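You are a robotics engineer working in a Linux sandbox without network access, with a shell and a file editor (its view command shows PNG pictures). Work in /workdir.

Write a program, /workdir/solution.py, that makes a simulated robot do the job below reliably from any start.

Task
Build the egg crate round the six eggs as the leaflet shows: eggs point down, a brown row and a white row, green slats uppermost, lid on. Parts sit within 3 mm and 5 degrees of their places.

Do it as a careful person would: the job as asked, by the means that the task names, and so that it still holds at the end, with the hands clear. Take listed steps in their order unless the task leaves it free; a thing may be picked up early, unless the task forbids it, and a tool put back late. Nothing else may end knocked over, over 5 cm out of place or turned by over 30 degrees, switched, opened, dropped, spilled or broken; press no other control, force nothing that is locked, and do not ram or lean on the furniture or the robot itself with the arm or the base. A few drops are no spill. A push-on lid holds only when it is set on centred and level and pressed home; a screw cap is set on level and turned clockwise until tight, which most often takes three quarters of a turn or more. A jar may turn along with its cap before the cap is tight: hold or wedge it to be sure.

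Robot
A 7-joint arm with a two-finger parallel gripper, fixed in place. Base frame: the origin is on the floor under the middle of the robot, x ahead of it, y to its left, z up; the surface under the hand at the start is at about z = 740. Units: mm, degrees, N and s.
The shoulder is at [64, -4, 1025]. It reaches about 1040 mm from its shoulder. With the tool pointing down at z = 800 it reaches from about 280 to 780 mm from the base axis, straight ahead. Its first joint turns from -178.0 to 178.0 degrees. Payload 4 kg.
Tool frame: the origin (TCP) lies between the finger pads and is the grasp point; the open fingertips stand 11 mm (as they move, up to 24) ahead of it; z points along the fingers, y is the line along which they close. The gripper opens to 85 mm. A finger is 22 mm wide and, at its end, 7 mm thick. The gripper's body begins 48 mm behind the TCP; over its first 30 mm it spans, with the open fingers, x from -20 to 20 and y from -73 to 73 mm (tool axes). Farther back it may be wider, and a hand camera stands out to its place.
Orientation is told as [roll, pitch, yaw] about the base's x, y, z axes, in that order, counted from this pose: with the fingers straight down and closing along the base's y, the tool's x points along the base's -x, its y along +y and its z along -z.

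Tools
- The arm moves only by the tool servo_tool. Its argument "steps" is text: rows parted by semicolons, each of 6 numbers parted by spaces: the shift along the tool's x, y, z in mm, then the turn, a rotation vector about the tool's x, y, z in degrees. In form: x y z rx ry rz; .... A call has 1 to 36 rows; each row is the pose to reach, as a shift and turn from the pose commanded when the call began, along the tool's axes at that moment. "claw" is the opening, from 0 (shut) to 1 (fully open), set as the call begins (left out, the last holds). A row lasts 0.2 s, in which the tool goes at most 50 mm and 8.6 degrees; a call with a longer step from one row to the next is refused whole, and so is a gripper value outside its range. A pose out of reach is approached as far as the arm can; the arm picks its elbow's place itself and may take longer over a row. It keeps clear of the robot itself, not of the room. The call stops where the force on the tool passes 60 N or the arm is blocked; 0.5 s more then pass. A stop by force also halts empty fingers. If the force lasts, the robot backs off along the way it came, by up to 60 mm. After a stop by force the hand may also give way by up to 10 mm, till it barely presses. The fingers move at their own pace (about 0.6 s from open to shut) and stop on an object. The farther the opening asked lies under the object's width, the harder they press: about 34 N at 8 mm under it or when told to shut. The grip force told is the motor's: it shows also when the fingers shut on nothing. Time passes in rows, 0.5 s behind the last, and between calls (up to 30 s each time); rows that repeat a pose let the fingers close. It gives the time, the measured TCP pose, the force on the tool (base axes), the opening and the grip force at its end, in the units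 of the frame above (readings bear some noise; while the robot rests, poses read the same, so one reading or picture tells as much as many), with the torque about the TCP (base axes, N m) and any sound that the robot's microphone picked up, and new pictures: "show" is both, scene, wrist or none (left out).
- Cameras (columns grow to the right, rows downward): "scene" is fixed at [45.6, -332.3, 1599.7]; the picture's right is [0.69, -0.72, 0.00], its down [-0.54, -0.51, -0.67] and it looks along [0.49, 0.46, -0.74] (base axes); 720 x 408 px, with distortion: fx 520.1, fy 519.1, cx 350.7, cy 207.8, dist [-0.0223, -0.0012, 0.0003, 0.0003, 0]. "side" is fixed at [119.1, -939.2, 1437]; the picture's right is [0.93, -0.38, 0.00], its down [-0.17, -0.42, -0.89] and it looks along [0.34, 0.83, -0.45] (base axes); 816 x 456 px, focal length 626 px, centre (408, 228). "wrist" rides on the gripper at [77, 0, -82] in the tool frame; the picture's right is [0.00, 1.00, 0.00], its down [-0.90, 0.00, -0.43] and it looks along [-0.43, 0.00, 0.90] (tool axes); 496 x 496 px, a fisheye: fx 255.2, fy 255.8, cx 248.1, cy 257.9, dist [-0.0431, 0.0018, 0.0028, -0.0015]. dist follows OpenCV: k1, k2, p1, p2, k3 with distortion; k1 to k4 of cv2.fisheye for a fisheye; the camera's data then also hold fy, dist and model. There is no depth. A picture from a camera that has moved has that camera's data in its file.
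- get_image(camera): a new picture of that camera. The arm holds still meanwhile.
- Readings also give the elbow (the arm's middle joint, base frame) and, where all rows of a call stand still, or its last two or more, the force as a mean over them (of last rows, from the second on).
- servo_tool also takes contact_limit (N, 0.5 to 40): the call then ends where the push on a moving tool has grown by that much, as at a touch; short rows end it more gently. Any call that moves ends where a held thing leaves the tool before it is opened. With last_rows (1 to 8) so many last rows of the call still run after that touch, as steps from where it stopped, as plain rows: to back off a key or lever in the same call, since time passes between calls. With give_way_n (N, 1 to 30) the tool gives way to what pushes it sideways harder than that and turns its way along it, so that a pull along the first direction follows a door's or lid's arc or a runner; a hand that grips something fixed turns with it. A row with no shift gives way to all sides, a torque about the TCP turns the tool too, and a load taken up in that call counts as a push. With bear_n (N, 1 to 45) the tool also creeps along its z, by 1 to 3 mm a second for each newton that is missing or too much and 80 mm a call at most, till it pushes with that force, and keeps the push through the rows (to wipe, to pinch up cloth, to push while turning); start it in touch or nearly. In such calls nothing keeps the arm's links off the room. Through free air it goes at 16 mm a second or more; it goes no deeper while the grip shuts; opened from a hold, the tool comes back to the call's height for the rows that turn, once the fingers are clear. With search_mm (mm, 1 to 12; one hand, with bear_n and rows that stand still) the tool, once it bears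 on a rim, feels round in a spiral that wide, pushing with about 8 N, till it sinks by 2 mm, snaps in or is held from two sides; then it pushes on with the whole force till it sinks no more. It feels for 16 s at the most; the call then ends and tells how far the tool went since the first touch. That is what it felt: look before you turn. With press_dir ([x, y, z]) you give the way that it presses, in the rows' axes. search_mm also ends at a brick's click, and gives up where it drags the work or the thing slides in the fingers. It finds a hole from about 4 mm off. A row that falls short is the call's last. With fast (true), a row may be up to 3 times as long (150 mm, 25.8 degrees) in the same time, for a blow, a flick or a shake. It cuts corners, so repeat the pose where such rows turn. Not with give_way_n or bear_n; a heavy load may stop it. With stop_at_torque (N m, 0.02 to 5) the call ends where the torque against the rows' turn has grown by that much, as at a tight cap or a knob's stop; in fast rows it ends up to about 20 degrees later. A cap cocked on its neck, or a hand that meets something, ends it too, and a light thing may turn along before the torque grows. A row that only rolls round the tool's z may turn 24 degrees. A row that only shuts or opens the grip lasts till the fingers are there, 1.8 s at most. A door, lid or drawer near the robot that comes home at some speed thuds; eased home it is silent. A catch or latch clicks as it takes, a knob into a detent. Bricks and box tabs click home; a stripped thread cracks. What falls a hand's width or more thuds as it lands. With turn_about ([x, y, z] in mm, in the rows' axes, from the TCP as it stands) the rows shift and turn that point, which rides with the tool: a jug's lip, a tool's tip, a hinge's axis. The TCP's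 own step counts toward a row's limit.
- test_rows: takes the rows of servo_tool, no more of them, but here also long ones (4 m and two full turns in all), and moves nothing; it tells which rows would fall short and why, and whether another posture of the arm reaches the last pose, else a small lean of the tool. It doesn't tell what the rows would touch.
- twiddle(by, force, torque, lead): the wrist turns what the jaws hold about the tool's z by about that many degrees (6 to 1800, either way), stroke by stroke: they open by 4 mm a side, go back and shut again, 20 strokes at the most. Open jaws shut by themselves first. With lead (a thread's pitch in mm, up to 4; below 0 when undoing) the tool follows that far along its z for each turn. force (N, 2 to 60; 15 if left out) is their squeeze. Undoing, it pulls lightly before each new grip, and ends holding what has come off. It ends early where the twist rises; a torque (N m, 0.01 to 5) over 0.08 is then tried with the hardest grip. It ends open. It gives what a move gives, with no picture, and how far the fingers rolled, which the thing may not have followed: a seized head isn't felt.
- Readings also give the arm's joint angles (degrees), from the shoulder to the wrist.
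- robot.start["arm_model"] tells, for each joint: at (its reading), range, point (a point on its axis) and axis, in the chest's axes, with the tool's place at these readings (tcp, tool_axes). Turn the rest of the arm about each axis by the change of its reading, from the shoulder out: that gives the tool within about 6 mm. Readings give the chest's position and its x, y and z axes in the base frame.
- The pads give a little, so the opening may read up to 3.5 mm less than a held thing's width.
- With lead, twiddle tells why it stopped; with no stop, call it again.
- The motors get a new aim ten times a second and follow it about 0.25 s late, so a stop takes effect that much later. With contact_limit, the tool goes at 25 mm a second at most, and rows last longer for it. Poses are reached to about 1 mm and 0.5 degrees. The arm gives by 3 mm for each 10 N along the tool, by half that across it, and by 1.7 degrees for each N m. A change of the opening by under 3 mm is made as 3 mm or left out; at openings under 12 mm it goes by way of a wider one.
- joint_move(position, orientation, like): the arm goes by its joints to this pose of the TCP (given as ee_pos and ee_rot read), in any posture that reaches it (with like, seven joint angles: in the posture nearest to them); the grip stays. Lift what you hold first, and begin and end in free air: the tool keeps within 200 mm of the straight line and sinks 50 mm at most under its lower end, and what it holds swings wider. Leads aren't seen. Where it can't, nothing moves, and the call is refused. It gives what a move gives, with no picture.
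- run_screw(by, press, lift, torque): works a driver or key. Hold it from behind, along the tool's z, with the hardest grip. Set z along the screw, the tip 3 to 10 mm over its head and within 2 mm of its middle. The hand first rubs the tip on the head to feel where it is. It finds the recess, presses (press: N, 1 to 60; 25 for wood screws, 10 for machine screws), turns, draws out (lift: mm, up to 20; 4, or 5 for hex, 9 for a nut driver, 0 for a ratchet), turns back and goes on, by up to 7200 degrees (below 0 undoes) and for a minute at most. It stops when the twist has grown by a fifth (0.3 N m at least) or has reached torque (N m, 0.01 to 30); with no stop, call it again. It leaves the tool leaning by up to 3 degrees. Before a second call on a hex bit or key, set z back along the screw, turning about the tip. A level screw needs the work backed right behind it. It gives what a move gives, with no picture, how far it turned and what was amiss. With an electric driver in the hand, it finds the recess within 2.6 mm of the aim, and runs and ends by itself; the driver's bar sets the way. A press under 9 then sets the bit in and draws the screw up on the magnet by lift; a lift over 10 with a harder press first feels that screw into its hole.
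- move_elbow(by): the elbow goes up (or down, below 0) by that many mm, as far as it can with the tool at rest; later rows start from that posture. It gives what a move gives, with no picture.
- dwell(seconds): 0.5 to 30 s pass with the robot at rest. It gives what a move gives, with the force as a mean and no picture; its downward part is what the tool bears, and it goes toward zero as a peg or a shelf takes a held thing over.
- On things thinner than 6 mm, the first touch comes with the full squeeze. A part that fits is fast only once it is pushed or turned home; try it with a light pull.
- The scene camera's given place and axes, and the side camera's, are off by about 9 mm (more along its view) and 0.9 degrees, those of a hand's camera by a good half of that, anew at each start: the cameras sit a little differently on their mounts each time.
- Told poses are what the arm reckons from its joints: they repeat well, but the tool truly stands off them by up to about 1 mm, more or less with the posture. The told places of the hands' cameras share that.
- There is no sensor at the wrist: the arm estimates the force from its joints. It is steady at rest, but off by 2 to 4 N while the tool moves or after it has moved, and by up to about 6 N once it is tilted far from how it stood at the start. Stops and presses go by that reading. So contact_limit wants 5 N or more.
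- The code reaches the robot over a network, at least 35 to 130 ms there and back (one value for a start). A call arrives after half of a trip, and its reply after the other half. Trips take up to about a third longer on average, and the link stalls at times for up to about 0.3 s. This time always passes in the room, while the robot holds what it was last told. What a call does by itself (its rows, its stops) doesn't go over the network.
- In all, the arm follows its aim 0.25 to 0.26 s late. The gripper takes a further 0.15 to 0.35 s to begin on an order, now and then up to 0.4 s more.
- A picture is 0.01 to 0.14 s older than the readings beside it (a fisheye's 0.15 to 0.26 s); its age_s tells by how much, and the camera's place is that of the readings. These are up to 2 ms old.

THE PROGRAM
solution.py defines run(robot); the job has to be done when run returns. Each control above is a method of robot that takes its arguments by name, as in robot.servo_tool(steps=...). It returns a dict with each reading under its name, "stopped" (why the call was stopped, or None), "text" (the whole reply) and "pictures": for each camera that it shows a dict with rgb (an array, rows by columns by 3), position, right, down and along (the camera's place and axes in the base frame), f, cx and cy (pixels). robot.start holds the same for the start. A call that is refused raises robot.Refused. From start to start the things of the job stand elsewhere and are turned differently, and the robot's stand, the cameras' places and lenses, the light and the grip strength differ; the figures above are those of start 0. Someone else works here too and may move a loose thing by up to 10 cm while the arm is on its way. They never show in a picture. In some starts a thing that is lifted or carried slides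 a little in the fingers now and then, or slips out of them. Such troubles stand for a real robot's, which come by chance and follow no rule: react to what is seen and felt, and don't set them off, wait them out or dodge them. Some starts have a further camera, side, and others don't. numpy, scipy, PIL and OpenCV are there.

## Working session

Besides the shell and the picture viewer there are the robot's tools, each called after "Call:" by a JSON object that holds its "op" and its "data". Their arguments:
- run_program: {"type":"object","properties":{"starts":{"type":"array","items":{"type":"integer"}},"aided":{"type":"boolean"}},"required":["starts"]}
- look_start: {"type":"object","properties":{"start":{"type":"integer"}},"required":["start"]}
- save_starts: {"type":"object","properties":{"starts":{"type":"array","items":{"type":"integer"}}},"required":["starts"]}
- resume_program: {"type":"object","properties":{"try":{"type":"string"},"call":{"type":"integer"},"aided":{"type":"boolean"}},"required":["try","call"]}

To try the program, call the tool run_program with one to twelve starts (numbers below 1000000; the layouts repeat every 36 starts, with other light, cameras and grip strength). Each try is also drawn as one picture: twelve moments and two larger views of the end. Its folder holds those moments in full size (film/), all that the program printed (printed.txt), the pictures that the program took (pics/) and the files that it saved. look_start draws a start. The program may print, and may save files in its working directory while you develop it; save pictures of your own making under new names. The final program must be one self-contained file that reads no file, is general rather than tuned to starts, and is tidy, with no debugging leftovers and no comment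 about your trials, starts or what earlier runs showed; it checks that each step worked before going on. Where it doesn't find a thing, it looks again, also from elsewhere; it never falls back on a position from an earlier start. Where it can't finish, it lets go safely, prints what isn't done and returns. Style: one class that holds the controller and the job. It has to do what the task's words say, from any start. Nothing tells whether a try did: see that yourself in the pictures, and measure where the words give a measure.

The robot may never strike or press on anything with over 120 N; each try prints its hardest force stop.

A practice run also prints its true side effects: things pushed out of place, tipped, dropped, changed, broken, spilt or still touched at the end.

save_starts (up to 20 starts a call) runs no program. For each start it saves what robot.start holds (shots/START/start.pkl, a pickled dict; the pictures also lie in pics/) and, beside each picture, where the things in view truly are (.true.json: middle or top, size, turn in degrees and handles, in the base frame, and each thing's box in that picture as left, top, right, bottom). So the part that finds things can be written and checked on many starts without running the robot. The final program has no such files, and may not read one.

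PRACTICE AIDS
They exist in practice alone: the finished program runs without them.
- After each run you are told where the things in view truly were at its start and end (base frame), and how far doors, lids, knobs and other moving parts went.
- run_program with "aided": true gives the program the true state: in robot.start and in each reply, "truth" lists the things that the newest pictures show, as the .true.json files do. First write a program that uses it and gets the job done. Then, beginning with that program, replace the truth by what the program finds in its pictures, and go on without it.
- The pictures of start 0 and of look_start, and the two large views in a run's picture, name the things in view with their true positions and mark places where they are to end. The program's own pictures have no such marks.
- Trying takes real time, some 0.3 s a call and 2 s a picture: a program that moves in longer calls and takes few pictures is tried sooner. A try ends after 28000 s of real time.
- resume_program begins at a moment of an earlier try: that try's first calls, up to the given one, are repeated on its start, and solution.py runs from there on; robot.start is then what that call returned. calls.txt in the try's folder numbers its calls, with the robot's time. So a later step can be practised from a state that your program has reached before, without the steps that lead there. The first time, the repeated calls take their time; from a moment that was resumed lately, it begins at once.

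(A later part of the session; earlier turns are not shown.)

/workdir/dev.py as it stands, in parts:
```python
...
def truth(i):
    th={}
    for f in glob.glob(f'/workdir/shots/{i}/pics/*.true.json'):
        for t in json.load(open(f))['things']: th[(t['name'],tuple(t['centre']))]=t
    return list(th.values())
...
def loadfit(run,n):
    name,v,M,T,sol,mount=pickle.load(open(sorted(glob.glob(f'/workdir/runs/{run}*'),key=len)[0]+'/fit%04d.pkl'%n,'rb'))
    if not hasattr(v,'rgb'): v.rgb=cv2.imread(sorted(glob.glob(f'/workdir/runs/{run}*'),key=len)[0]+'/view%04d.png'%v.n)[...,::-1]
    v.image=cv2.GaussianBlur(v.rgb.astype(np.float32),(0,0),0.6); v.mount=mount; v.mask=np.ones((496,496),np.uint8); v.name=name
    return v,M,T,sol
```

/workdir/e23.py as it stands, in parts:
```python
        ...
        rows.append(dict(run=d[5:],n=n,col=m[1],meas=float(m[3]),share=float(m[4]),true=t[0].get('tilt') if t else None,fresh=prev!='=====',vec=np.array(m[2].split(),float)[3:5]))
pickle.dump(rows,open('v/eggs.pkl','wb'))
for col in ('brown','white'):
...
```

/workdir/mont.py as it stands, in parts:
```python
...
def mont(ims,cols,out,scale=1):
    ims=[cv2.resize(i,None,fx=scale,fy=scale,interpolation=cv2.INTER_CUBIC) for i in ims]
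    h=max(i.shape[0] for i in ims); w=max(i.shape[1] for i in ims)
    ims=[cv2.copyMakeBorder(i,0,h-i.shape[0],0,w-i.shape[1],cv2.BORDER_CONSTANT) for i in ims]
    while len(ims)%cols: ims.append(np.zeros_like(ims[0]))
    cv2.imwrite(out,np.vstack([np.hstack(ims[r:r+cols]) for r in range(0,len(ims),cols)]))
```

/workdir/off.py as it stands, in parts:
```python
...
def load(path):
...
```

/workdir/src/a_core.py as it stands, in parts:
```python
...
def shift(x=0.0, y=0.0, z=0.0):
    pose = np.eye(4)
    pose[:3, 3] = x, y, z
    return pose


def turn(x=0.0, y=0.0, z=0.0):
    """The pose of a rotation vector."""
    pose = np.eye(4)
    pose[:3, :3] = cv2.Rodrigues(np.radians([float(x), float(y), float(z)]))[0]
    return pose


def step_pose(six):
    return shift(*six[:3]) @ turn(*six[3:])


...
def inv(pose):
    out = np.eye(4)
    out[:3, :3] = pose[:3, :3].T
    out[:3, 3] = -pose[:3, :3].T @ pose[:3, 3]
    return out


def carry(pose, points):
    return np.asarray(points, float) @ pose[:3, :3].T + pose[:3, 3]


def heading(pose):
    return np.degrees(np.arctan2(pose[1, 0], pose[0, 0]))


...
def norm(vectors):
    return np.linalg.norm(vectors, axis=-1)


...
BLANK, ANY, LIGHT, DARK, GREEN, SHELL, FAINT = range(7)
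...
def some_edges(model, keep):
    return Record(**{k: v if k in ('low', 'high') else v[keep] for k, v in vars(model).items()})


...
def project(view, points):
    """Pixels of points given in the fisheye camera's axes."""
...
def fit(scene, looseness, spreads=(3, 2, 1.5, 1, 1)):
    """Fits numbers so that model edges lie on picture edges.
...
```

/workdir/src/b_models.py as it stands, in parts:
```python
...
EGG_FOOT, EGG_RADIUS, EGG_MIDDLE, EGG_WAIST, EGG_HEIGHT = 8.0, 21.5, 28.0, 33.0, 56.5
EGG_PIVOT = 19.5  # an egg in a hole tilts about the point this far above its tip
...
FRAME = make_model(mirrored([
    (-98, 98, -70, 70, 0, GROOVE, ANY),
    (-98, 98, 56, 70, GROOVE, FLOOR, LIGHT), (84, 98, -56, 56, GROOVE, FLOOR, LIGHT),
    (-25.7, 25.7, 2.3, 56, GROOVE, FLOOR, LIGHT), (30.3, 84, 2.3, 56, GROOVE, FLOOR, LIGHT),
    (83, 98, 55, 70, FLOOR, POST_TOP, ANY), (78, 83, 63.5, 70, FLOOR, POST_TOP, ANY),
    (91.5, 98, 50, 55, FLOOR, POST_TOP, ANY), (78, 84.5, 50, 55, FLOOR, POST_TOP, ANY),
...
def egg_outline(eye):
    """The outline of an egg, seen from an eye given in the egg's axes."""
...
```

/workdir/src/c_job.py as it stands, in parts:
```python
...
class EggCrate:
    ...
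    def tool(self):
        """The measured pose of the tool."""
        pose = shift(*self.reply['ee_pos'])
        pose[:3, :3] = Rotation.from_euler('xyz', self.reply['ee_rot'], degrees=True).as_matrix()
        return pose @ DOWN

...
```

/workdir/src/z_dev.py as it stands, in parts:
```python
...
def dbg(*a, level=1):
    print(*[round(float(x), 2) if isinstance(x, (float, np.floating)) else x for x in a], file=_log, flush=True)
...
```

```bash
cd /workdir; cat > e24.py <<'E'
import glob,re,sys,numpy as np
for d in sorted(sum([glob.glob('runs/%s_start*'%a) for a in sys.argv[1:]],[])):
    if d.endswith('028_start82'): continue
    L=open(d+'/dbg.txt').read().split('\n'); seq={}; who=[]
    for i,l in enumerate(L):
        if l.startswith('   IN') and 'egg' in l:
            who.append(L[i-1].split()[1][0]+L[i-1].split()[2][0])
            for m in re.finditer(r'(\w+) egg (\S+) (\S+) (\S+) t(\S+?)(;|$)',l):
                k=(round(float(m[2])/56),round(float(m[3])/28)); seq.setdefault(k,{})[len(who)]=m[5]
    print(d[5:],''.join(w[0] if w[1]=='e' else '-' for w in who))
    for k,s in sorted(seq.items(),key=lambda kv:min(kv[1])): print('     %2d %2d '%k,''.join((lambda t:' ' if t is None else '.' if t=='0' else t if len(t)==1 else '#')(s.get(i)) for i in range(1,len(who)+1)))
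E
python3 e24.py 029 028
```

```text
028_start72 bbbbbwwwwwwwbbbbbbwwwwwww-------
     -1 -1  4111123444333...................
      0 -1    ..............................
      1 -1     5113566677888422244444211....
     -1  1       ...........................
028_start73 
028_start74 bbbbbbbwwwwbbbbbwww---------
     -1 -1  #764233334442111111345577777
      0 -1       .......................
      1 -1        ......................
     -1  1         11...................
028_start75 bbbbbbbwwwwwbbbbbbbbbbwwwwwwww---------
     -1 -1  ..1589#####99..........................
      0 -1   125788888888885.......................
      1 -1    #956############554##################
     -1  1         ................11..............
028_start76 
028_start77 bbbwwwbbbwww---------
     -1 -1  .....................
      0 -1   ....................
      1 -1    ...................
     -1  1     ..................
028_start78 bbbwwwbbbwww---------
     -1 -1  .....................
      0 -1   ....................
      1 -1    ...................
     -1  1     1.................
028_start79 bbbwwwwbbbwwwwwwwww---------
     -1 -1  ............................
      0 -1   ...........................
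      1 -1    ..........................
     -1  1     22666666611..............
028_start80 bbbwwwwwwbbbbbbwwwwwwwwwww---------
     -1 -1  ......11111111.....................
      0 -1   1124477888822.....................
      1 -1    ..456788899911...................
     -1  1     .446788889999511................
028_start81 bbbwwwwwbbbbbbwwwwwwww---------
     -1 -1  .11111111113344311.............
      0 -1   126778888522667888777777777777
      1 -1    ...........22211.............
     -1  1     134.........111.............
028_start83 bbbbwwwwwwwbbbbbbwwwwwwww---------
     -1 -1  4222234433112.....................
      0 -1    111..........1111...............
      1 -1     ...............................
      1  1           755688999#####76997777788
029_start72 bbbbbbbwwwwwwwbbbbbbbwwwwwwwww---------
     -1 -1  4111113431.............................
      0 -1    11...................................
      1 -1     33722255889999834#######999877777777
     -1  1         ...............11...............
029_start73 bbbbbbbwwwwbbbbbbbbbbwww---------
     -1 -1  44#444444555#31123445555566777888
      0 -1       .111111255555334444555566666
      1 -1        ......2455678811113........
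     -1  1         ..........................
029_start76 bbbwwwwwbbbwww---------
     -1 -1  .......................
      0 -1   ......................
      1 -1    .....................
     -1  1     84..................
029_start82 bbbwwwwbbbwwwwww---------
     -1 -1  .........................
      0 -1   ........................
      1 -1    .......................
     -1  1     122666664111253.......
029_start83 bbbwwwwwwwwbbbwwwwwwwww---------
     -1 -1  1...............................
      0 -1   111............................
      1 -1    ..............................
      1  1           1555555789##613........
029_start84 bbbwwwwwwwbbbwwwww
     -1 -1  ..................
      0 -1   .................
      1 -1    ..............11
     -1  1     ..1........1111
029_start85 bbbbbbbbbwwwbbbbbbwwww---------
     -1 -1  4422445555666411111222567778899
      0 -1     ............................
      1 -1      53358888888882222233354....
     -1  1           ..........111.........
029_start86 bbbbbbbwwwwbbbbwwwwwwwww---------
     -1 -1  .................................
      0 -1   #853222222221111................
      1 -1        ...........................
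      1  1            111111421..............
029_start87 bbbwwwwwwwbbbbbwww---------
     -1 -1  .......111111..............
      0 -1   ..........................
      1 -1    ..11677777731111343......
     -1  1     11......................
029_start88 bbbwwwwbbbbbwww---------
     -1 -1  ........................
      0 -1   .......................
      1 -1    ........31111.........
     -1  1     .....................
029_start89 bbbwwwbbbbwwww---------
     -1 -1  1112222................
      0 -1   ......................
      1 -1    .....................
     -1  1     ........222.........
029_start90 bbbbwwwbbbwww---------
     -1 -1  ......................
      0 -1   .11111111111.........
      1 -1    41111111111.........
     -1  1      1.................
```

```bash
cd /workdir; cat > e25.py <<'E'
import glob,re,numpy as np
np.set_printoptions(suppress=True,precision=2,linewidth=170)
vec=lambda s:np.array(s.replace(',',' ').split(),float)
R=[]
for d in sorted(glob.glob('runs/028_start*')+glob.glob('runs/029_start*')):
    if d.endswith('028_start82'): continue
    L=open(d+'/dbg.txt').read().split('\n'); cur=None
    for i,l in enumerate(L):
        if l.startswith('GRIP') and 'egg' in l: lean=int(l.split()[3])
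        if l.startswith('REDO'): redo=float(l.split()[-1])
        if l.startswith('====='): redo=0
        m=re.match(r'gripped (\w+) egg (\S+) (\S+) \[(.*)\]',l)
        if m: cur=dict(col=m[1],w=float(m[2]),g=vec(m[4]),fits=[],run=d[5:],redo=redo,lean=lean)
        if cur is None: continue
        m=re.match(r'  fit \d+ view \d+ \w+ egg \[(.*)\] share',l)
        if m and 'down' not in cur: cur['fits'].append(vec(m[1]))
        m=re.match(r'  fit \d+ view \d+ frame \[(.*)\] share',l)
        if m and 'down' in cur: cur['fr']=vec(m[1])
        m=re.match(r'down \[(.*?)\] \[(.*)\]',l)
        if m: cur['down']=vec(m[1]); cur['F']=vec(m[2])
        m=re.match(r'LEFT (\w+) egg \[(.*)\] \|',l)
        if m and 'down' in cur: cur['tilt']=vec(m[2])[3:5]; R.append(cur); cur=None
        if l.startswith('TROUBLE'): cur=None
B=[r for r in R if r['col']=='brown']
T=np.array([r['tilt'] for r in B]); D=np.array([r['down'] for r in B]); G=np.array([r['g'] for r in B]); F=np.array([np.sum(r['fits'],0) for r in B])
print(len(B),'tilt mean',T.mean(0),'sd',T.std(0)); print('down mean',D.mean(0),'sd',D.std(0)); print('grip',G.mean(0),G.std(0)); print('fits',F.mean(0),F.std(0))
for k in (0,1): print('corr',k,'down',np.array([np.corrcoef(T[:,k],D[:,j])[0,1] for j in range(6)]),'grip',np.array([np.corrcoef(T[:,k],G[:,j])[0,1] for j in range(6)]),'fit',np.array([np.corrcoef(T[:,k],F[:,j])[0,1] for j in range(6)]))
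for r in B:
    if r['run'][-2:] in ('73','74','75','85','77'): print(r['run'][1:3],r['run'][-2:],'lean',r['lean'],'redo',round(r['redo']),'w',r['w'],'down',r['down'][:5],'Fz',r['F'][2],'fit',np.sum(r['fits'],0)[:3],'frame',r['fr'][:2],'->',r['tilt'])
E
python3 e25.py
```

```text
134 tilt mean [-0.21  0.31] sd [3.07 2.01]
down mean [ 0.07  0.01  0.22 -0.   -0.02  0.02] sd [0.45 0.43 0.63 0.12 0.11 0.15]
grip [ 0.01  0.01 -1.08 -0.03 -0.02  0.01] [0.44 0.59 1.22 0.21 0.15 0.15]
fits [ 0.16  0.12 -0.01  0.01 -0.   -0.  ] [0.47 0.23 0.03 0.01 0.01 0.  ]
corr 0 down [-0.2  -0.58  0.18  0.11  0.12 -0.02] grip [ 0.16 -0.44  0.18  0.62  0.27  0.13] fit [-0.01  0.02  0.02  0.15 -0.04  0.01]
corr 1 down [ 0.23  0.02 -0.42 -0.01 -0.    0.06] grip [ 0.11  0.06 -0.05 -0.03  0.08  0.06] fit [ 0.12  0.05  0.09  0.07 -0.17 -0.03]
28 74 lean 0 redo 0 w 42.1 down [ 0.4   0.09 -0.66  0.01 -0.13] Fz 4.5 fit [1.53 0.25 0.05] frame [-0.11 -0.22] -> [-0.73 10.45]
28 74 lean 0 redo 10 w 41.3 down [ 0.26  0.54 -0.82  0.1   0.15] Fz 4.2 fit [0.09 0.01 0.  ] frame [-0.17 -0.13] -> [-6.03  2.8 ]
28 74 lean 0 redo 7 w 41.3 down [-0.21  1.44  1.53  0.05 -0.  ] Fz 7.7 fit [0.33 0.77 0.  ] frame [-0.54  0.03] -> [-6.11  0.01]
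28 74 lean 0 redo 6 w 41.3 down [-0.25  0.39 -0.6  -0.09  0.1 ] Fz 4.8 fit [0.52 0.23 0.04] frame [-0.49 -0.15] -> [-4.22  0.63]
28 74 lean 0 redo 4 w 41.3 down [-0.07  0.25 -0.33  0.03 -0.07] Fz 6.0 fit [0.42 0.47 0.  ] frame [-0.33  0.1 ] -> [-2.48  0.37]
28 74 lean 12 redo 0 w 42.1 down [-0.9   0.1   0.57 -0.08  0.1 ] Fz 6.9 fit [-0.02  0.44 -0.02] frame [-0.2   0.46] -> [-0.71  0.91]
28 74 lean 0 redo 0 w 42.1 down [-0.15  0.19  0.32  0.03  0.01] Fz 7.8 fit [-0.18  0.56 -0.02] frame [-0.24 -0.42] -> [0.18 0.37]
28 74 lean 12 redo 4 w 41.3 down [ 0.28  0.17 -0.22 -0.18  0.06] Fz 4.3 fit [0.43 0.48 0.01] frame [-0.21  0.14] -> [-0.11  2.24]
28 74 lean 12 redo 2 w 41.3 down [ 0.01 -0.    0.01  0.02  0.13] Fz 5.6 fit [0.3  0.45 0.01] frame [-0.42 -0.19] -> [-1.08  0.26]
28 75 lean 6 redo 0 w 41.6 down [-0.18  0.26  0.6   0.11 -0.2 ] Fz 3.3 fit [-0.09  0.15 -0.06] frame [0.04 0.5 ] -> [-0.24  0.07]
28 75 lean 0 redo 0 w 42.0 down [ 0.58  0.    0.61  0.09 -0.21] Fz 5.4 fit [ 0.39 -0.14  0.02] frame [ 0.52 -0.62] -> [0.76 1.66]
28 75 lean 0 redo 0 w 41.6 down [ 1.51  0.66  0.46  0.08 -0.16] Fz 3.3 fit [-1.72 -0.29 -0.09] frame [-0.6   0.09] -> [-1.55  9.6 ]
28 75 lean 0 redo 10 w 41.2 down [ 0.81  0.62 -0.41  0.08 -0.1 ] Fz 4.1 fit [ 0.26 -0.21  0.01] frame [-0.27  0.23] -> [-7.58  1.99]
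28 75 lean 0 redo 8 w 41.2 down [-0.04  0.78  1.47  0.01 -0.13] Fz 5.1 fit [-0.27  0.08 -0.01] frame [-0.64  0.26] -> [-5.16 -0.07]
28 75 lean 0 redo 5 w 41.2 down [ 0.55  0.82 -0.79 -0.02 -0.06] Fz 3.6 fit [ 0.31 -0.19  0.02] frame [-0.49  0.1 ] -> [-5.93  0.33]
28 75 lean 0 redo 6 w 41.2 down [ 0.86  0.45 -0.22  0.08 -0.24] Fz 3.3 fit [ 0.09 -0.21  0.  ] frame [-0.4   0.08] -> [-8.23  0.86]
28 75 lean 12 redo 9 w 42.8 down [-0.69  0.44 -0.22  0.01  0.06] Fz 4.1 fit [-0.7   0.12 -0.04] frame [-0.48  0.2 ] -> [-1.09  0.47]
28 75 lean 12 redo 8 w 42.4 down [ 0.25 -1.11 -0.36 -0.09  0.04] Fz 3.1 fit [0.72 0.03 0.03] frame [0.65 0.25] -> [5.34 2.65]
28 75 lean 12 redo 6 w 42.8 down [-0.05 -0.46 -0.39  0.09 -0.07] Fz 2.0 fit [ 0.51 -0.12  0.01] frame [ 0.57 -0.02] -> [1.04 0.76]
28 75 lean 12 redo 8 w 41.2 down [ 0.4   0.78 -0.19 -0.19 -0.01] Fz 5.0 fit [0.86 0.14 0.04] frame [-0.32  0.5 ] -> [-5.2  -0.01]
28 75 lean 12 redo 5 w 41.6 down [ 0.86  0.63 -0.7   0.09 -0.2 ] Fz 4.7 fit [ 1.09 -0.18  0.06] frame [-0.33  0.23] -> [-4.63  0.56]
28 75 lean 12 redo 5 w 41.6 down [ 0.74  0.56 -0.44 -0.01 -0.05] Fz 5.1 fit [ 0.4  -0.07  0.03] frame [-0.4   0.01] -> [-4.17  0.44]
28 75 lean 12 redo 4 w 41.2 down [ 0.85  0.68 -0.48  0.08 -0.16] Fz 3.4 fit [ 0.66 -0.19  0.03] frame [-0.47 -0.05] -> [-12.79  -0.35]
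28 77 lean 0 redo 0 w 42.4 down [-0.12 -0.13 -0.11 -0.09  0.  ] Fz 3.5 fit [ 0.05  0.3  -0.04] frame [-0.22 -0.12] -> [-0.59  0.96]
28 77 lean 0 redo 0 w 42.4 down [-0.15 -0.38  0.03 -0.09 -0.1 ] Fz 3.8 fit [ 0.39  0.16 -0.02] frame [ 0.36 -0.33] -> [1.13 0.85]
28 77 lean 0 redo 0 w 42.4 down [-0.19  0.37  0.18 -0.08  0.01] Fz 3.7 fit [ 0.    0.32 -0.05] frame [-0.53 -0.49] -> [-0.19  0.59]
29 73 lean 6 redo 0 w 41.5 down [-0.21  0.63  1.23 -0.09  0.09] Fz 5.8 fit [ 0.42  0.14 -0.01] frame [-0.   -0.03] -> [3.8  0.25]
29 73 lean 6 redo 4 w 41.5 down [-0.14  0.32  0.63  0.21  0.24] Fz 5.6 fit [ 0.06  0.21 -0.02] frame [-0.05 -0.17] -> [3.91 0.5 ]
29 73 lean 6 redo 4 w 41.2 down [ 0.23  0.    0.7   0.22 -0.12] Fz 5.9 fit [0.66 0.21 0.05] frame [-0.07  0.18] -> [9.44 0.63]
29 73 lean 6 redo 9 w 40.8 down [-0.48 -0.14  0.63  0.22  0.13] Fz 6.1 fit [-0.07  0.27 -0.01] frame [-0.4   0.12] -> [3.98 0.23]
29 73 lean 6 redo 4 w 41.5 down [-0.59  0.03  0.32  0.12  0.1 ] Fz 7.9 fit [0.07 0.37 0.01] frame [-0.67  0.22] -> [4.13 0.39]
29 73 lean 0 redo 0 w 41.2 down [-0.05 -0.13  0.31  0.    0.09] Fz 6.3 fit [0.41 0.08 0.  ] frame [0.05 0.17] -> [-0.28  1.16]
29 73 lean 0 redo 0 w 41.5 down [0.25 0.3  0.55 0.01 0.1 ] Fz 5.8 fit [ 0.19  0.23 -0.03] frame [-0.07 -0.02] -> [-0.33  0.19]
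29 73 lean 6 redo 5 w 41.2 down [ 0.52  0.22  1.11  0.22 -0.09] Fz 6.6 fit [0.53 0.25 0.05] frame [0.24 0.55] -> [8.36 0.22]
29 73 lean 6 redo 8 w 41.2 down [-0.12 -0.04  0.38  0.12  0.02] Fz 5.9 fit [0.31 0.31 0.01] frame [-0.23  0.22] -> [ 3.62 -0.04]
29 73 lean 6 redo 4 w 41.5 down [ 0.17  0.06 -0.01  0.12 -0.06] Fz 5.6 fit [ 0.18  0.27 -0.01] frame [-0.06  0.01] -> [0.98 0.05]
29 73 lean 6 redo 5 w 41.2 down [ 0.37 -0.71 -0.17  0.12 -0.14] Fz 3.7 fit [0.55 0.18 0.02] frame [ 0.02 -0.08] -> [4.31 0.41]
29 73 lean 6 redo 4 w 41.2 down [ 0.5  -0.8   0.07 -0.18  0.09] Fz 5.7 fit [0.45 0.22 0.04] frame [-0.09 -0.06] -> [4.03 0.49]
29 73 lean 6 redo 4 w 41.5 down [ 0.65 -0.31 -0.27  0.01 -0.13] Fz 5.3 fit [0.37 0.15 0.02] frame [-0.21 -0.21] -> [2.69 0.48]
29 73 lean 6 redo 7 w 42.5 down [ 0.21  0.02  0.17 -0.08 -0.03] Fz 6.1 fit [0.46 0.26 0.  ] frame [-0.52 -0.04] -> [-0.86  1.42]
29 85 lean 0 redo 0 w 42.0 down [ 0.27  0.04  0.02 -0.   -0.11] Fz 4.6 fit [ 0.66 -0.01  0.08] frame [-0.26  0.51] -> [3.11 0.72]
29 85 lean 0 redo 3 w 41.6 down [ 0.1   0.27 -0.04  0.09  0.02] Fz 5.0 fit [-0.01 -0.14  0.02] frame [-0.01  0.5 ] -> [2.91 0.41]
29 85 lean 0 redo 3 w 41.6 down [-0.09  0.17 -0.32  0.19 -0.09] Fz 3.5 fit [-0.01 -0.16  0.02] frame [-0.66  0.32] -> [1.24 0.4 ]
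29 85 lean 0 redo 0 w 42.4 down [ 0.09 -0.22  0.91 -0.22 -0.  ] Fz 6.0 fit [ 0.25 -0.39  0.  ] frame [0.19 0.21] -> [0.61 0.81]
29 85 lean 6 redo 0 w 42.4 down [ 0.51 -0.08  1.87 -0.02  0.  ] Fz 7.5 fit [-0.17 -0.33 -0.02] frame [-0.66 -0.33] -> [ 0.14 -4.58]
29 85 lean 6 redo 5 w 42.4 down [-0.06 -0.07  0.77  0.09 -0.17] Fz 5.7 fit [-0.58 -0.09 -0.02] frame [-0.78  0.01] -> [-0.55 -2.45]
29 85 lean 6 redo 3 w 42.4 down [ 0.03  0.34  0.49 -0.11  0.16] Fz 6.4 fit [-0.85 -0.24 -0.05] frame [-0.84 -0.16] -> [ 0.18 -2.5 ]
29 85 lean 6 redo 2 w 42.4 down [ 0.26 -0.32  0.35 -0.11 -0.09] Fz 6.0 fit [-0.73 -0.18 -0.05] frame [-0.18 -0.08] -> [ 0.75 -3.82]
29 85 lean 6 redo 4 w 42.4 down [ 0.61  0.03  0.96  0.1  -0.22] Fz 7.2 fit [-0.29 -0.04 -0.01] frame [-0.36  0.25] -> [-0.15 -7.61]
29 85 lean 6 redo 5 w 41.6 down [ 1.27  0.49  0.11  0.12 -0.07] Fz 4.6 fit [0.3  0.33 0.02] frame [-0.42  0.86] -> [-0.02  4.35]
29 85 lean 6 redo 4 w 41.6 down [-0.2   0.08 -0.1   0.09 -0.05] Fz 5.4 fit [ 0.   -0.05 -0.01] frame [-0.48  0.18] -> [0.9  0.11]
29 85 lean 6 redo 7 w 42.4 down [-0.06  0.08  0.26 -0.3   0.07] Fz 5.8 fit [-0.68 -0.09  0.  ] frame [-0.6  -0.22] -> [-1.87 -1.05]
```

```bash
cd /workdir; cat egst.py | head -30; for f in x1 x2 x3 x4 x5 x6 x7 x8 x10; do echo "--- $f"; grep -c . $f.py; grep -i -m3 -n egg $f.py | cut -c1-160; done
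```

```text
import sys,re,glob
for d in sorted(glob.glob(f'runs/{sys.argv[1]}_start*')):
    L=open(d+'/dbg.txt').read().split('\n')
    ins=[l for l in L if l.startswith('   IN')][3:]
    eg={}
    for i,l in enumerate(ins):
        for m in re.finditer(r'(\w+) egg (\S+) (\S+) (\S+) t(\d+)',l):
            eg.setdefault((round(float(m[2])/56),round(float(m[3])/28)),['.']*len(ins))[i]='%x'%min(int(m[5]),15)
    print(d[9:],'  '.join(f'{k[0]:2},{k[1]:2}:'+''.join(v[:6])+'|'+''.join(v[6:]) for k,v in sorted(eg.items())))
--- x1
25
3:    j=EggCrate(robot)
--- x2
27
3:    j=EggCrate(robot); j.survey()
--- x3
6
3:    j=EggCrate(robot)
--- x4
22
3:    j=EggCrate(robot)
6:    picks=[j.slats[int(rng.integers(0,2))], j.dividers[int(rng.integers(1,3))], j.eggs[int(rng.integers(6))], j.slats[int(rng.integers(2,4))], j.slats[int(rng
9:            if p.model is EGG: j.take_egg(p); j.move(shift(*rng.uniform(-6,6,2),-rng.uniform(10,40))@j.aim)
--- x5
8
3:    j=EggCrate(robot)
--- x6
14
3:    j=EggCrate(robot)
--- x7
43
3:    j=EggCrate(robot)
8:        for e in j.eggs:
9:            if any('egg' in t['name'] and 'frame' not in t['name'] and norm(np.array(t['centre'][:2])-j.where(e)[:2,3])<10 for t in tr): known.append(e)
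--- x8
28
3:    j=EggCrate(robot)
8:        for e in 2*j.eggs: j.attempt(j.set_egg,e)
--- x10
4
```

```bash
cd /workdir; cat > e26.py <<'E'
from dev import *
rows=pickle.load(open('v/eggs.pkl','rb'))
bad=[r for r in rows if r['true'] is not None and r['col']=='white' and abs(r['meas']-r['true'])>1.9]
seen={}; ims=[]
for r in bad:
    k=(r['run'],r['true']>2); seen[k]=seen.get(k,0)+1
    if seen[k]>2: continue
    v,M,T,so=loadfit(r['run'],r['n'])
    c=project(v,carry(T,[0,0,33])); s=4
    im=cv2.imread('runs/%s/view%04d.png'%(r['run'],v.n)); im=cv2.resize(im,None,fx=s,fy=s,interpolation=cv2.INTER_CUBIC)
    im=np.clip(im*(235/np.percentile(cv2.getRectSubPix(im,(400,400),(float(c[0]*s),float(c[1]*s))),99)),0,255).astype(np.uint8)
    for p in project(v,carry(T,M.points))[::2]: cv2.circle(im,tuple(np.rint(((p+0.5)*s-0.5)*16).astype(int).tolist()),16,(255,60,0),-1,cv2.LINE_AA,4)
    im=cv2.getRectSubPix(im,(400,400),(float(c[0]*s),float(c[1]*s))); cv2.putText(im,'%s:%d m%.1f t%s'%(r['run'][1:3]+r['run'][-2:],r['n'],r['meas'],r['true']),(4,16),0,0.55,(0,0,255),2); ims.append(im)
print(len(bad),len(ims)); mont(ims[:12],4,'v/m.png')
E
python3 e26.py
```

```text
17 13
```

View /workdir/v/m.png

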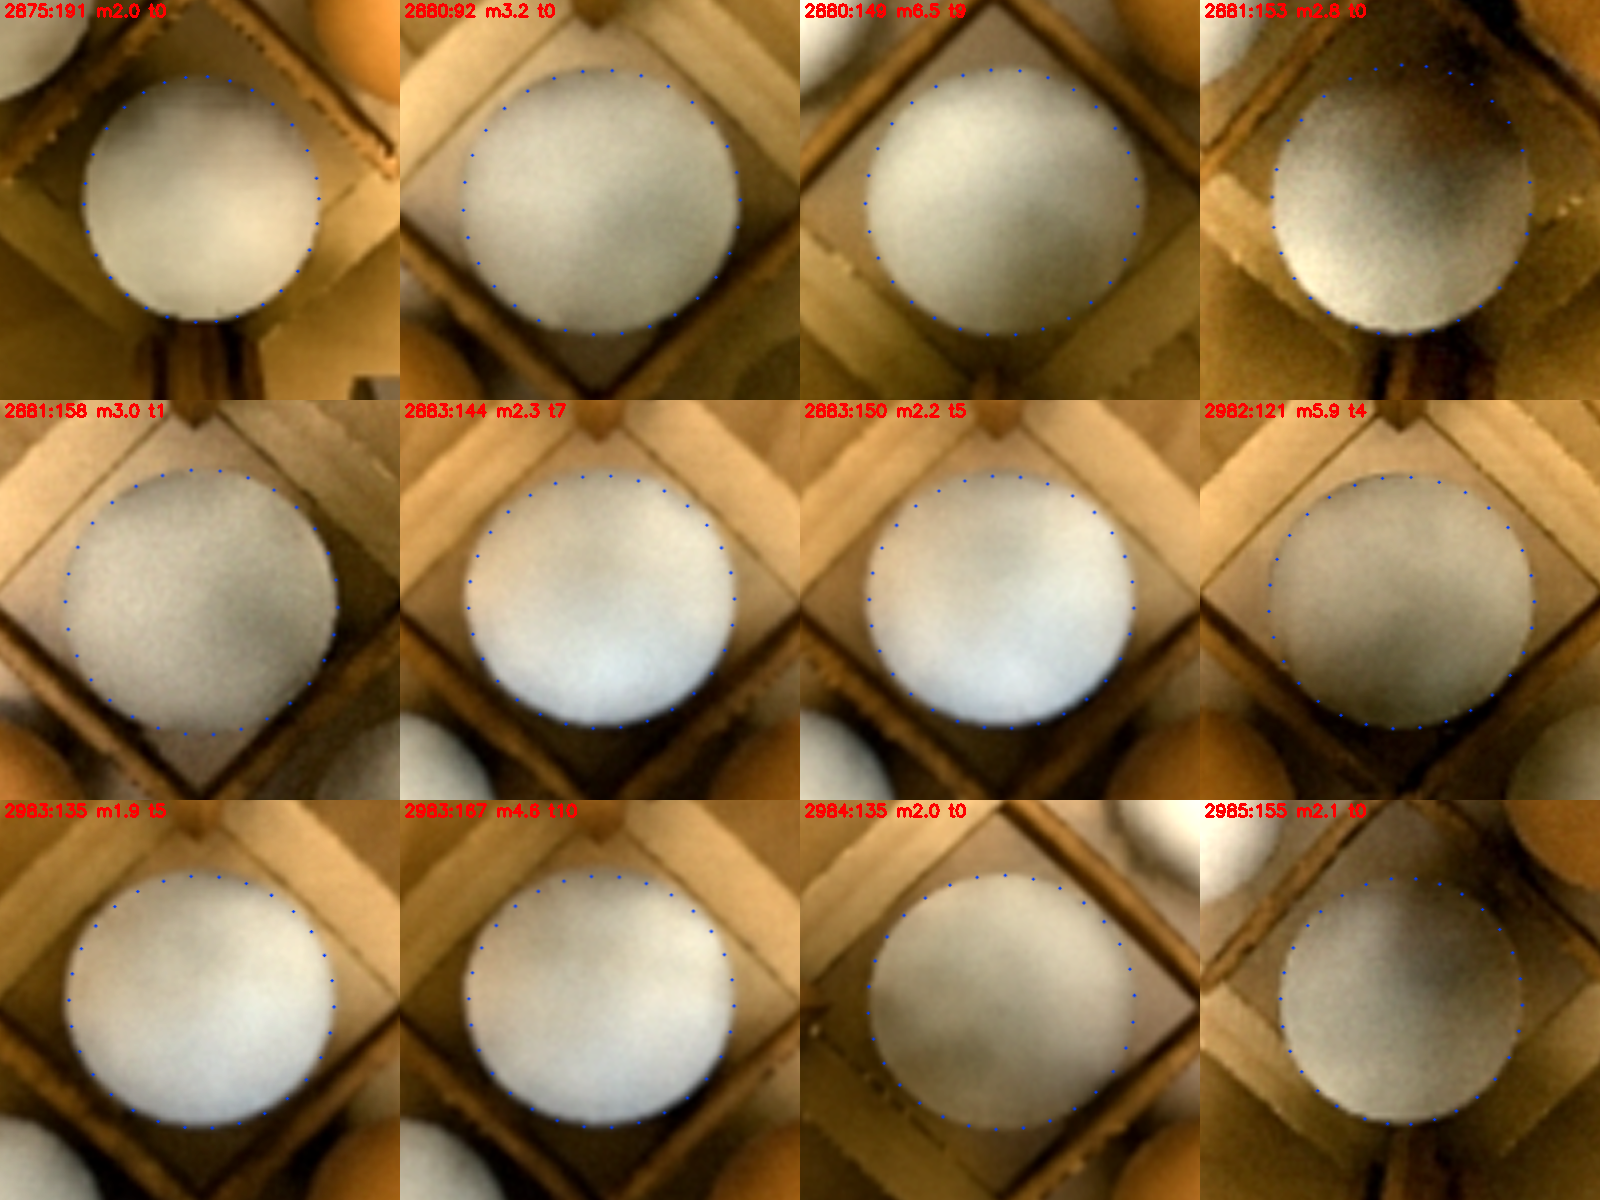

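```bash
cd /workdir; cat > e27.py <<'E'
from dev import *
rows=pickle.load(open('v/eggs.pkl','rb'))
for r in rows:
    if r['run'] in sys.argv[1:] and r['true'] is not None and r['col']=='white':
        name,v,M,T,so,mount=pickle.load(open('runs/%s/fit%04d.pkl'%(r['run'],r['n']),'rb'))
        _,_,_,TF,_,_=pickle.load(open('runs/%s/fit%04d.pkl'%(r['run'],r['n']-1),'rb'))
        F=v.tool@mount@TF; P=v.tool@mount@T; c=carry(P,[0,0,28.2])
        t=min(v.truth,key=lambda t:norm(c-t['centre'])); f=[t for t in v.truth if 'frame' in t['name']][0]
        print(r['run'],r['n'],r['vec'],r['true'],'waist in frame',carry(inv(F)@P,[0,0,33]).round(2),'true c',t['centre'],t['yaw'],'seen',c.round(1),'frame',f['centre'],F[:3,3].round(1), {k:x for k,x in t.items() if k not in('name','centre','yaw','tilt','box')})
E
python3 e27.py 029_start83 028_start83 | cut -c1-230; grep -B12 -A3 -m1 "LEFT white egg" runs/029_start83/dbg.txt | cut -c1-150
```

```text
  fit 80 view 48 frame [ 0.93  0.5   0.03 -0.   -0.01  0.02] share 0.64/449
  fit 81 view 48 white egg [-0.72  0.16 -0.04  0.01  0.01  0.  ] share 0.86/34
move [688.41 285.58 832.18] -147 err [0.24 0.72 0.08 0.09 0.03 0.06] st 699 t 296.6
  TRUTH cross divider off [ 40.76   0.69 -51.75] tilt 0 w 42.2 t 296.6
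  fit 82 view 49 frame [ 0.78  0.07  0.12 -0.    0.01 -0.01] share 0.51/296
  fit 83 view 49 frame [ 0.76  0.09  0.09 -0.    0.01 -0.01] share 0.51/295
  fit 84 view 49 white egg [ 0.13  0.21  0.01  0.01 -0.01 -0.  ] share 0.79/33
move [688.29 285.03 809.27] -147 err [ 0.29  0.11  0.07 -0.02  0.02  0.05] st 695 t 298.5
down [-0.77  0.22  0.89  0.03  0.11 -0.05] [-1.6, -1.0, 4.9]
move [618.86 244.31 865.71] -147 err [ 0.48  0.43  0.01 -0.02  0.02  0.05] st 627 t 305.5
  fit 85 view 50 frame [-0.85 -0.02 -0.61 -0.02  0.01  0.06] share 0.71/522
  fit 86 view 50 white egg [0.   0.   0.09 0.26 1.99 0.  ] share 0.60/60
LEFT white egg [0.   0.   0.09 0.26 1.99 0.  ] |2.0| 0.6 60
   IN long divider 2.0 0.4 20.0 t0; cross divider -26.6 0.3 20.0 t0; cross divider 29.6 0.3 20.0 t0; brown egg -54.2 -28.2 36.0 t0; brown egg 2.1 -28.
REDO white egg 2.0
move [688.39 285.32 866.66] -147 err [-0.38  0.25 -0.35  0.08  0.12  0.04] st 696 t 307.5Traceback (most recent call last):
  File "/workdir/e27.py", line 4, in <module>
    if r['run'] in sys.argv[1:] and r['true'] is not None and r['col']=='white':
                   ^^^
NameError: name 'sys' is not defined. Did you forget to import 'sys'?
```

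```bash
cd /workdir; sed -i '1a import sys' e27.py; python3 e27.py 029_start83 028_start83 | cut -c1-200; cat dev.py | head -30
```

```text
028_start83 144 [-1.16 -1.94] 7 waist in frame [56.5  28.14 41.06] true c [569.0, 183.0, 776.0] -102.0 seen [569.3 185.4 776.1] frame [554.0, 245.0, 786.0] [554.5 246.6 739.9] {'size': [43.0, 43.0, 56
028_start83 150 [-1.83 -1.19] 5 waist in frame [56.48 27.9  41.07] true c [569.0, 183.0, 776.0] -103.0 seen [568.7 185.6 776. ] frame [554.0, 245.0, 786.0] [554.2 246.7 739.7] {'size': [43.0, 43.0, 56
028_start83 196 [-0.08 -4.49] 10 waist in frame [56.75 28.75 41.02] true c [569.0, 184.0, 775.0] -100.0 seen [569.1 186.4 775.9] frame [553.0, 246.0, 786.0] [553.5 247.7 739.7] {'size': [43.0, 43.0, 5
028_start83 202 [-0.53 -2.31] 7 waist in frame [56.45 28.32 41.06] true c [569.0, 184.0, 776.0] -100.0 seen [569.  186.6 775.8] frame [553.0, 245.0, 786.0] [553.7 247.7 739.6] {'size': [43.0, 43.0, 56
028_start83 208 [-1.24 -1.96] 6 waist in frame [56.51 28.13 41.06] true c [569.0, 184.0, 776.0] -100.0 seen [568.8 186.9 775.9] frame [553.0, 246.0, 786.0] [553.6 248.  739.6] {'size': [43.0, 43.0, 56
029_start83 129 [-2.04  1.82] 1 waist in frame [56.   27.37 41.09] true c [664.0, 174.0, 776.0] -100.0 seen [663.6 176.2 776.6] frame [648.0, 235.0, 786.0] [648.2 236.7 740.4] {'size': [43.0, 43.0, 56
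029_start83 135 [-0.95 -1.68] 5 waist in frame [56.41 28.14 41.08] true c [664.0, 173.0, 776.0] -101.0 seen [663.6 175.8 776.5] frame [648.0, 235.0, 786.0] [647.8 236.7 740.3] {'size': [43.0, 43.0, 56
029_start83 167 [-0.42 -4.59] 10 waist in frame [56.81 28.7  41.01] true c [667.0, 174.0, 775.0] -97.0 seen [666.2 177.  775.9] frame [649.0, 236.0, 786.0] [649.6 238.  739.7] {'size': [43.0, 43.0, 56
029_start83 172 [-0.66 -2.32] 6 waist in frame [56.47 28.3  41.05] true c [666.0, 175.0, 775.0] -96.0 seen [665.7 177.1 776.2] frame [649.0, 236.0, 786.0] [649.4 237.9 740. ] {'size': [43.0, 43.0, 56.
029_start83 178 [-0.38  1.29] 1 waist in frame [55.83 27.74 41.08] true c [665.0, 175.0, 776.0] -97.0 seen [665.1 177.3 776.2] frame [649.0, 236.0, 786.0] [649.2 237.7 740. ] {'size': [43.0, 43.0, 56.
import os; os.environ['OMP_NUM_THREADS']='1'
import pickle,json,glob,time
exec(open('/workdir/src/a_core.py').read()); exec(open('/workdir/src/b_models.py').read())
from mont import mont
np.set_printoptions(suppress=True,linewidth=170,precision=2)
DOWN=np.diag([-1.,1,-1,1])
def tool_of(pos,rpy):
    T=np.eye(4); T[:3,:3]=Rotation.from_euler('xyz',rpy,degrees=True).as_matrix(); T=T@DOWN; T[:3,3]=pos; return T
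def mkview(pic,l=None):
    told=np.eye(4); A=np.array([pic['right'],pic['down'],pic['along']],float).T; u,_,v=np.linalg.svd(A); told[:3,:3]=u@v; told[:3,3]=pic['position']
    v=Record(image=cv2.GaussianBlur(pic['rgb'].astype(np.float32),(0,0),0.6),rgb=pic['rgb'],told=told,dist=np.array(pic['dist']),focal=np.array([pic['f'],pic['fy']]),centre=np.array([pic['cx'],pic['cy']]))
    if l: v.tool=tool_of(l['ee_pos'],l['ee_rot']); v.opening=l['grip']
    return v
def loadlog(p): return [mkview(l['pic'],l) for l in pickle.load(open(p+'/log.pkl','rb'))]
def truth(i):
    th={}
    for f in glob.glob(f'/workdir/shots/{i}/pics/*.true.json'):
        for t in json.load(open(f))['things']: th[(t['name'],tuple(t['centre']))]=t
    return list(th.values())
def overlay(entries,scale=3,crop=None,spread=1):
    view=entries[0][0]
    im=cv2.resize(np.ascontiguousarray(view.rgb[...,::-1]),None,fx=scale,fy=scale,interpolation=cv2.INTER_CUBIC)
    allp=[]
    for e in entries:
        t=edge_tracks(*e,reach=3)
        if not len(t.index): continue
        o,w=best_edges(t,spread); allp.append(t.pixels)
        for p,oo,ww in zip(t.pixels,o,w):
            c=(0,255,0) if ww>0.5 and abs(oo)<0.8 else (255,128,0) if ww>0.5 else (0,0,255)
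            cv2.circle(im,tuple(np.rint(((p+0.5)*scale-0.5)*16).astype(int)),20,c,-1,cv2.LINE_AA,4)
```

```bash
cd /workdir; ls runs/029_start83/pics | sed -n '1,6p'; ls runs/029_start83/film | head -30 | tr '\n' ' '; cat > e28.py <<'E'
from dev import *
rows=pickle.load(open('v/eggs.pkl','rb'))
import collections
c=collections.Counter()
for r in rows:
    name,v,M,T,so,mount=pickle.load(open('runs/%s/fit%04d.pkl'%(r['run'],r['n']),'rb'))
    c[(len(v.truth),sum('white' in t['name'] for t in v.truth),sum('slat' in t['name'] for t in v.truth))]+=1
print(c); print([t['name'] for t in v.truth]); print(v.truth[-1])
E
python3 e28.py
```

```text
000_scene.json
000_scene.png
000_side.json
000_side.png
000_wrist.json
000_wrist.png
00_0s.png 01_30s.png 02_88s.png 03_115s.png 04_178s.png 05_226s.png 06_317s.png 07_394s.png 08_544s.png 09_688s.png 10_908s.png 11_964s.png Counter({(16, 1, 8): 421})
['egg crate frame', 'long slat', 'short slat', 'long slat', 'short slat', 'long slat', 'short slat', 'long slat', 'short slat', 'long divider', 'cross divider', 'cross divider', 'brown egg', 'brown egg', 'brown egg', 'white egg']
{'name': 'white egg', 'centre': [658.0, 282.0, 775.0], 'size': [43.0, 43.0, 56.0], 'yaw': -20.0, 'tilt': 0, 'foot_top_z': [747.0, 803.0]}
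```

```bash
cd /workdir; cat > e29.py <<'E'
from dev import *
import sys
from multiprocessing import Pool
rows=[r for r in pickle.load(open('v/eggs.pkl','rb')) if r['true'] is not None]
def get(r):
    d='runs/%s/'%r['run']
    _,v,M,T,so,mount=pickle.load(open(d+'fit%04d.pkl'%r['n'],'rb')); _,_,MF,TF,soF,_=pickle.load(open(d+'fit%04d.pkl'%(r['n']-1),'rb'))
    v.rgb=cv2.imread(d+'view%04d.png'%v.n)[...,::-1].astype(np.float32); v.mask=np.ones((496,496),np.uint8)
    rel=inv(TF)@T@shift(z=EGG_PIVOT); cell=np.array([56*round(rel[0,3]/56),28*round(rel[1,3]/28)])
    place=shift(*cell,EGG_FOOT)@turn(z=45+90*round((heading(rel)-45)/90))
    return v,TF,soF,so,place
def variant(v,TF,soF,so,place,gamma=1,local=0,radius=False,tone=SHELL,blur=0.6):
    im=255*(v.rgb/255)**gamma
    im=cv2.GaussianBlur(im,(0,0),blur) if blur else im
    v=Record(**{**vars(v),'image':im})
    F=FRAME if not local else some_edges(FRAME,(norm(FRAME.points[:,:2]-place[:2,3])<local)&(FRAME.points[:,2]<20))
    loose=(4,4,.5,.1,.1,2) if not local else (1,1,.01,.01,.01,.01)
    f=fit(lambda x:[(v,F,TF@step_pose(x),soF)],loose,(1.5,1,1)); T=TF@step_pose(f.numbers)@place
    M=egg_outline(inv(T)[:3,3]); M.tone=np.full(60,tone)
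    def sc(x):
        P=T@shift(z=EGG_PIVOT)@step_pose(x)@shift(z=-EGG_PIVOT); return [(v,M,P,so)]
    e=fit(sc,(.01,.01,5 if radius else .5,10,10,.01),(3,2,1.5,1,1))
    return np.r_[e.numbers[3:5],e.numbers[2],f.numbers[:2],e.share]
V=eval(sys.argv[1])
def job(r):
    g=get(r); return [variant(*g,**k) for k in V]
if __name__=='__main__':
    with Pool(2) as p: R=np.array(p.map(job,rows))
    pickle.dump((rows,V,R),open('v/var.pkl','wb'))
    t=np.array([r['true'] for r in rows]); w=np.array([r['col']=='white' for r in rows])
    for i,k in enumerate(V):
        m=norm(R[:,i,:2]); s=''
        for nm,c in (('brown',~w),('white',w)):
            z=c&(t==0); o=c&(t<=1); h=c&(t>=4)&(t<=9)
            s+=' | %s 0: mean %s z %.1f rms %.2f; <=1: rms %.2f max %.1f; >=4: gain %.2f min %.1f'%(nm,R[z,i,:2].mean(0).round(1),R[z,i,2].mean(),np.sqrt((m[z]**2).mean()),np.sqrt((m[o]**2).mean()),m[o].max(),np.median(m[h]/t[h]),m[h].min())
        print(k); print('  ',s)
E
time python3 e29.py "[{},dict(gamma=2.2),dict(gamma=1.5),dict(radius=True),dict(local=55),dict(gamma=2.2,radius=True),dict(gamma=2.2,local=55,radius=True),dict(tone=FAINT,radius=True),dict(tone=ANY,radius=True),dict(blur=0,radius=True)]"
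```

```text
{}
    | brown 0: mean [-0.1  0.2] z -0.0 rms 1.05; <=1: rms 1.08 max 4.0; >=4: gain 0.94 min 2.8 | white 0: mean [-0.8 -0.4] z 0.1 rms 1.66; <=1: rms 1.72 max 3.2; >=4: gain 0.72 min 1.8
{'gamma': 2.2}
    | brown 0: mean [0.1 0.1] z 0.0 rms 0.49; <=1: rms 0.70 max 2.2; >=4: gain 0.91 min 3.3 | white 0: mean [-0.1 -0.1] z 0.0 rms 0.54; <=1: rms 0.91 max 2.0; >=4: gain 0.85 min 3.4
{'gamma': 1.5}
    | brown 0: mean [-0.1  0.2] z -0.0 rms 0.68; <=1: rms 0.82 max 1.9; >=4: gain 0.92 min 2.9 | white 0: mean [-0.4 -0.2] z 0.1 rms 0.95; <=1: rms 1.04 max 2.2; >=4: gain 0.76 min 2.7
{'radius': True}
    | brown 0: mean [-0.   0.2] z -0.5 rms 1.05; <=1: rms 1.07 max 2.8; >=4: gain 0.93 min 3.2 | white 0: mean [-0.3  0.5] z 1.3 rms 1.35; <=1: rms 1.43 max 3.4; >=4: gain 0.86 min 2.7
{'local': 55}
    | brown 0: mean [-0.2  0.3] z -0.0 rms 1.23; <=1: rms 1.27 max 4.1; >=4: gain 0.90 min 2.3 | white 0: mean [-0.7 -0.4] z 0.1 rms 1.85; <=1: rms 1.82 max 4.3; >=4: gain 0.72 min 2.3
{'gamma': 2.2, 'radius': True}
    | brown 0: mean [0.  0.1] z -0.0 rms 0.49; <=1: rms 0.69 max 1.8; >=4: gain 0.93 min 3.3 | white 0: mean [-0.1 -0. ] z 0.1 rms 0.76; <=1: rms 1.01 max 2.0; >=4: gain 0.89 min 3.4
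{'gamma': 2.2, 'local': 55, 'radius': True}
    | brown 0: mean [0.  0.1] z -0.1 rms 1.04; <=1: rms 1.13 max 2.8; >=4: gain 0.90 min 2.8 | white 0: mean [ 0.  -0.1] z 0.0 rms 1.05; <=1: rms 1.42 max 3.0; >=4: gain 1.00 min 3.7
{'tone': 6, 'radius': True}
    | brown 0: mean [0.  0.3] z -0.3 rms 0.78; <=1: rms 0.90 max 2.4; >=4: gain 0.94 min 2.5 | white 0: mean [-0.   0.5] z 1.3 rms 1.34; <=1: rms 1.31 max 3.3; >=4: gain 0.88 min 2.8
{'tone': 1, 'radius': True}
    | brown 0: mean [-0.   0.2] z 0.6 rms 0.61; <=1: rms 0.77 max 2.3; >=4: gain 0.93 min 2.7 | white 0: mean [0.1 0.2] z 1.1 rms 0.98; <=1: rms 1.09 max 2.5; >=4: gain 0.87 min 3.5
{'blur': 0, 'radius': True}
    | brown 0: mean [-0.1  0.1] z -0.5 rms 1.02; <=1: rms 1.05 max 2.9; >=4: gain 0.91 min 2.1 | white 0: mean [-0.2  0.4] z 1.1 rms 1.20; <=1: rms 1.35 max 3.0; >=4: gain 0.84 min 2.7
real	1m52.554s
user	3m35.505s
sys	0m6.461s
```

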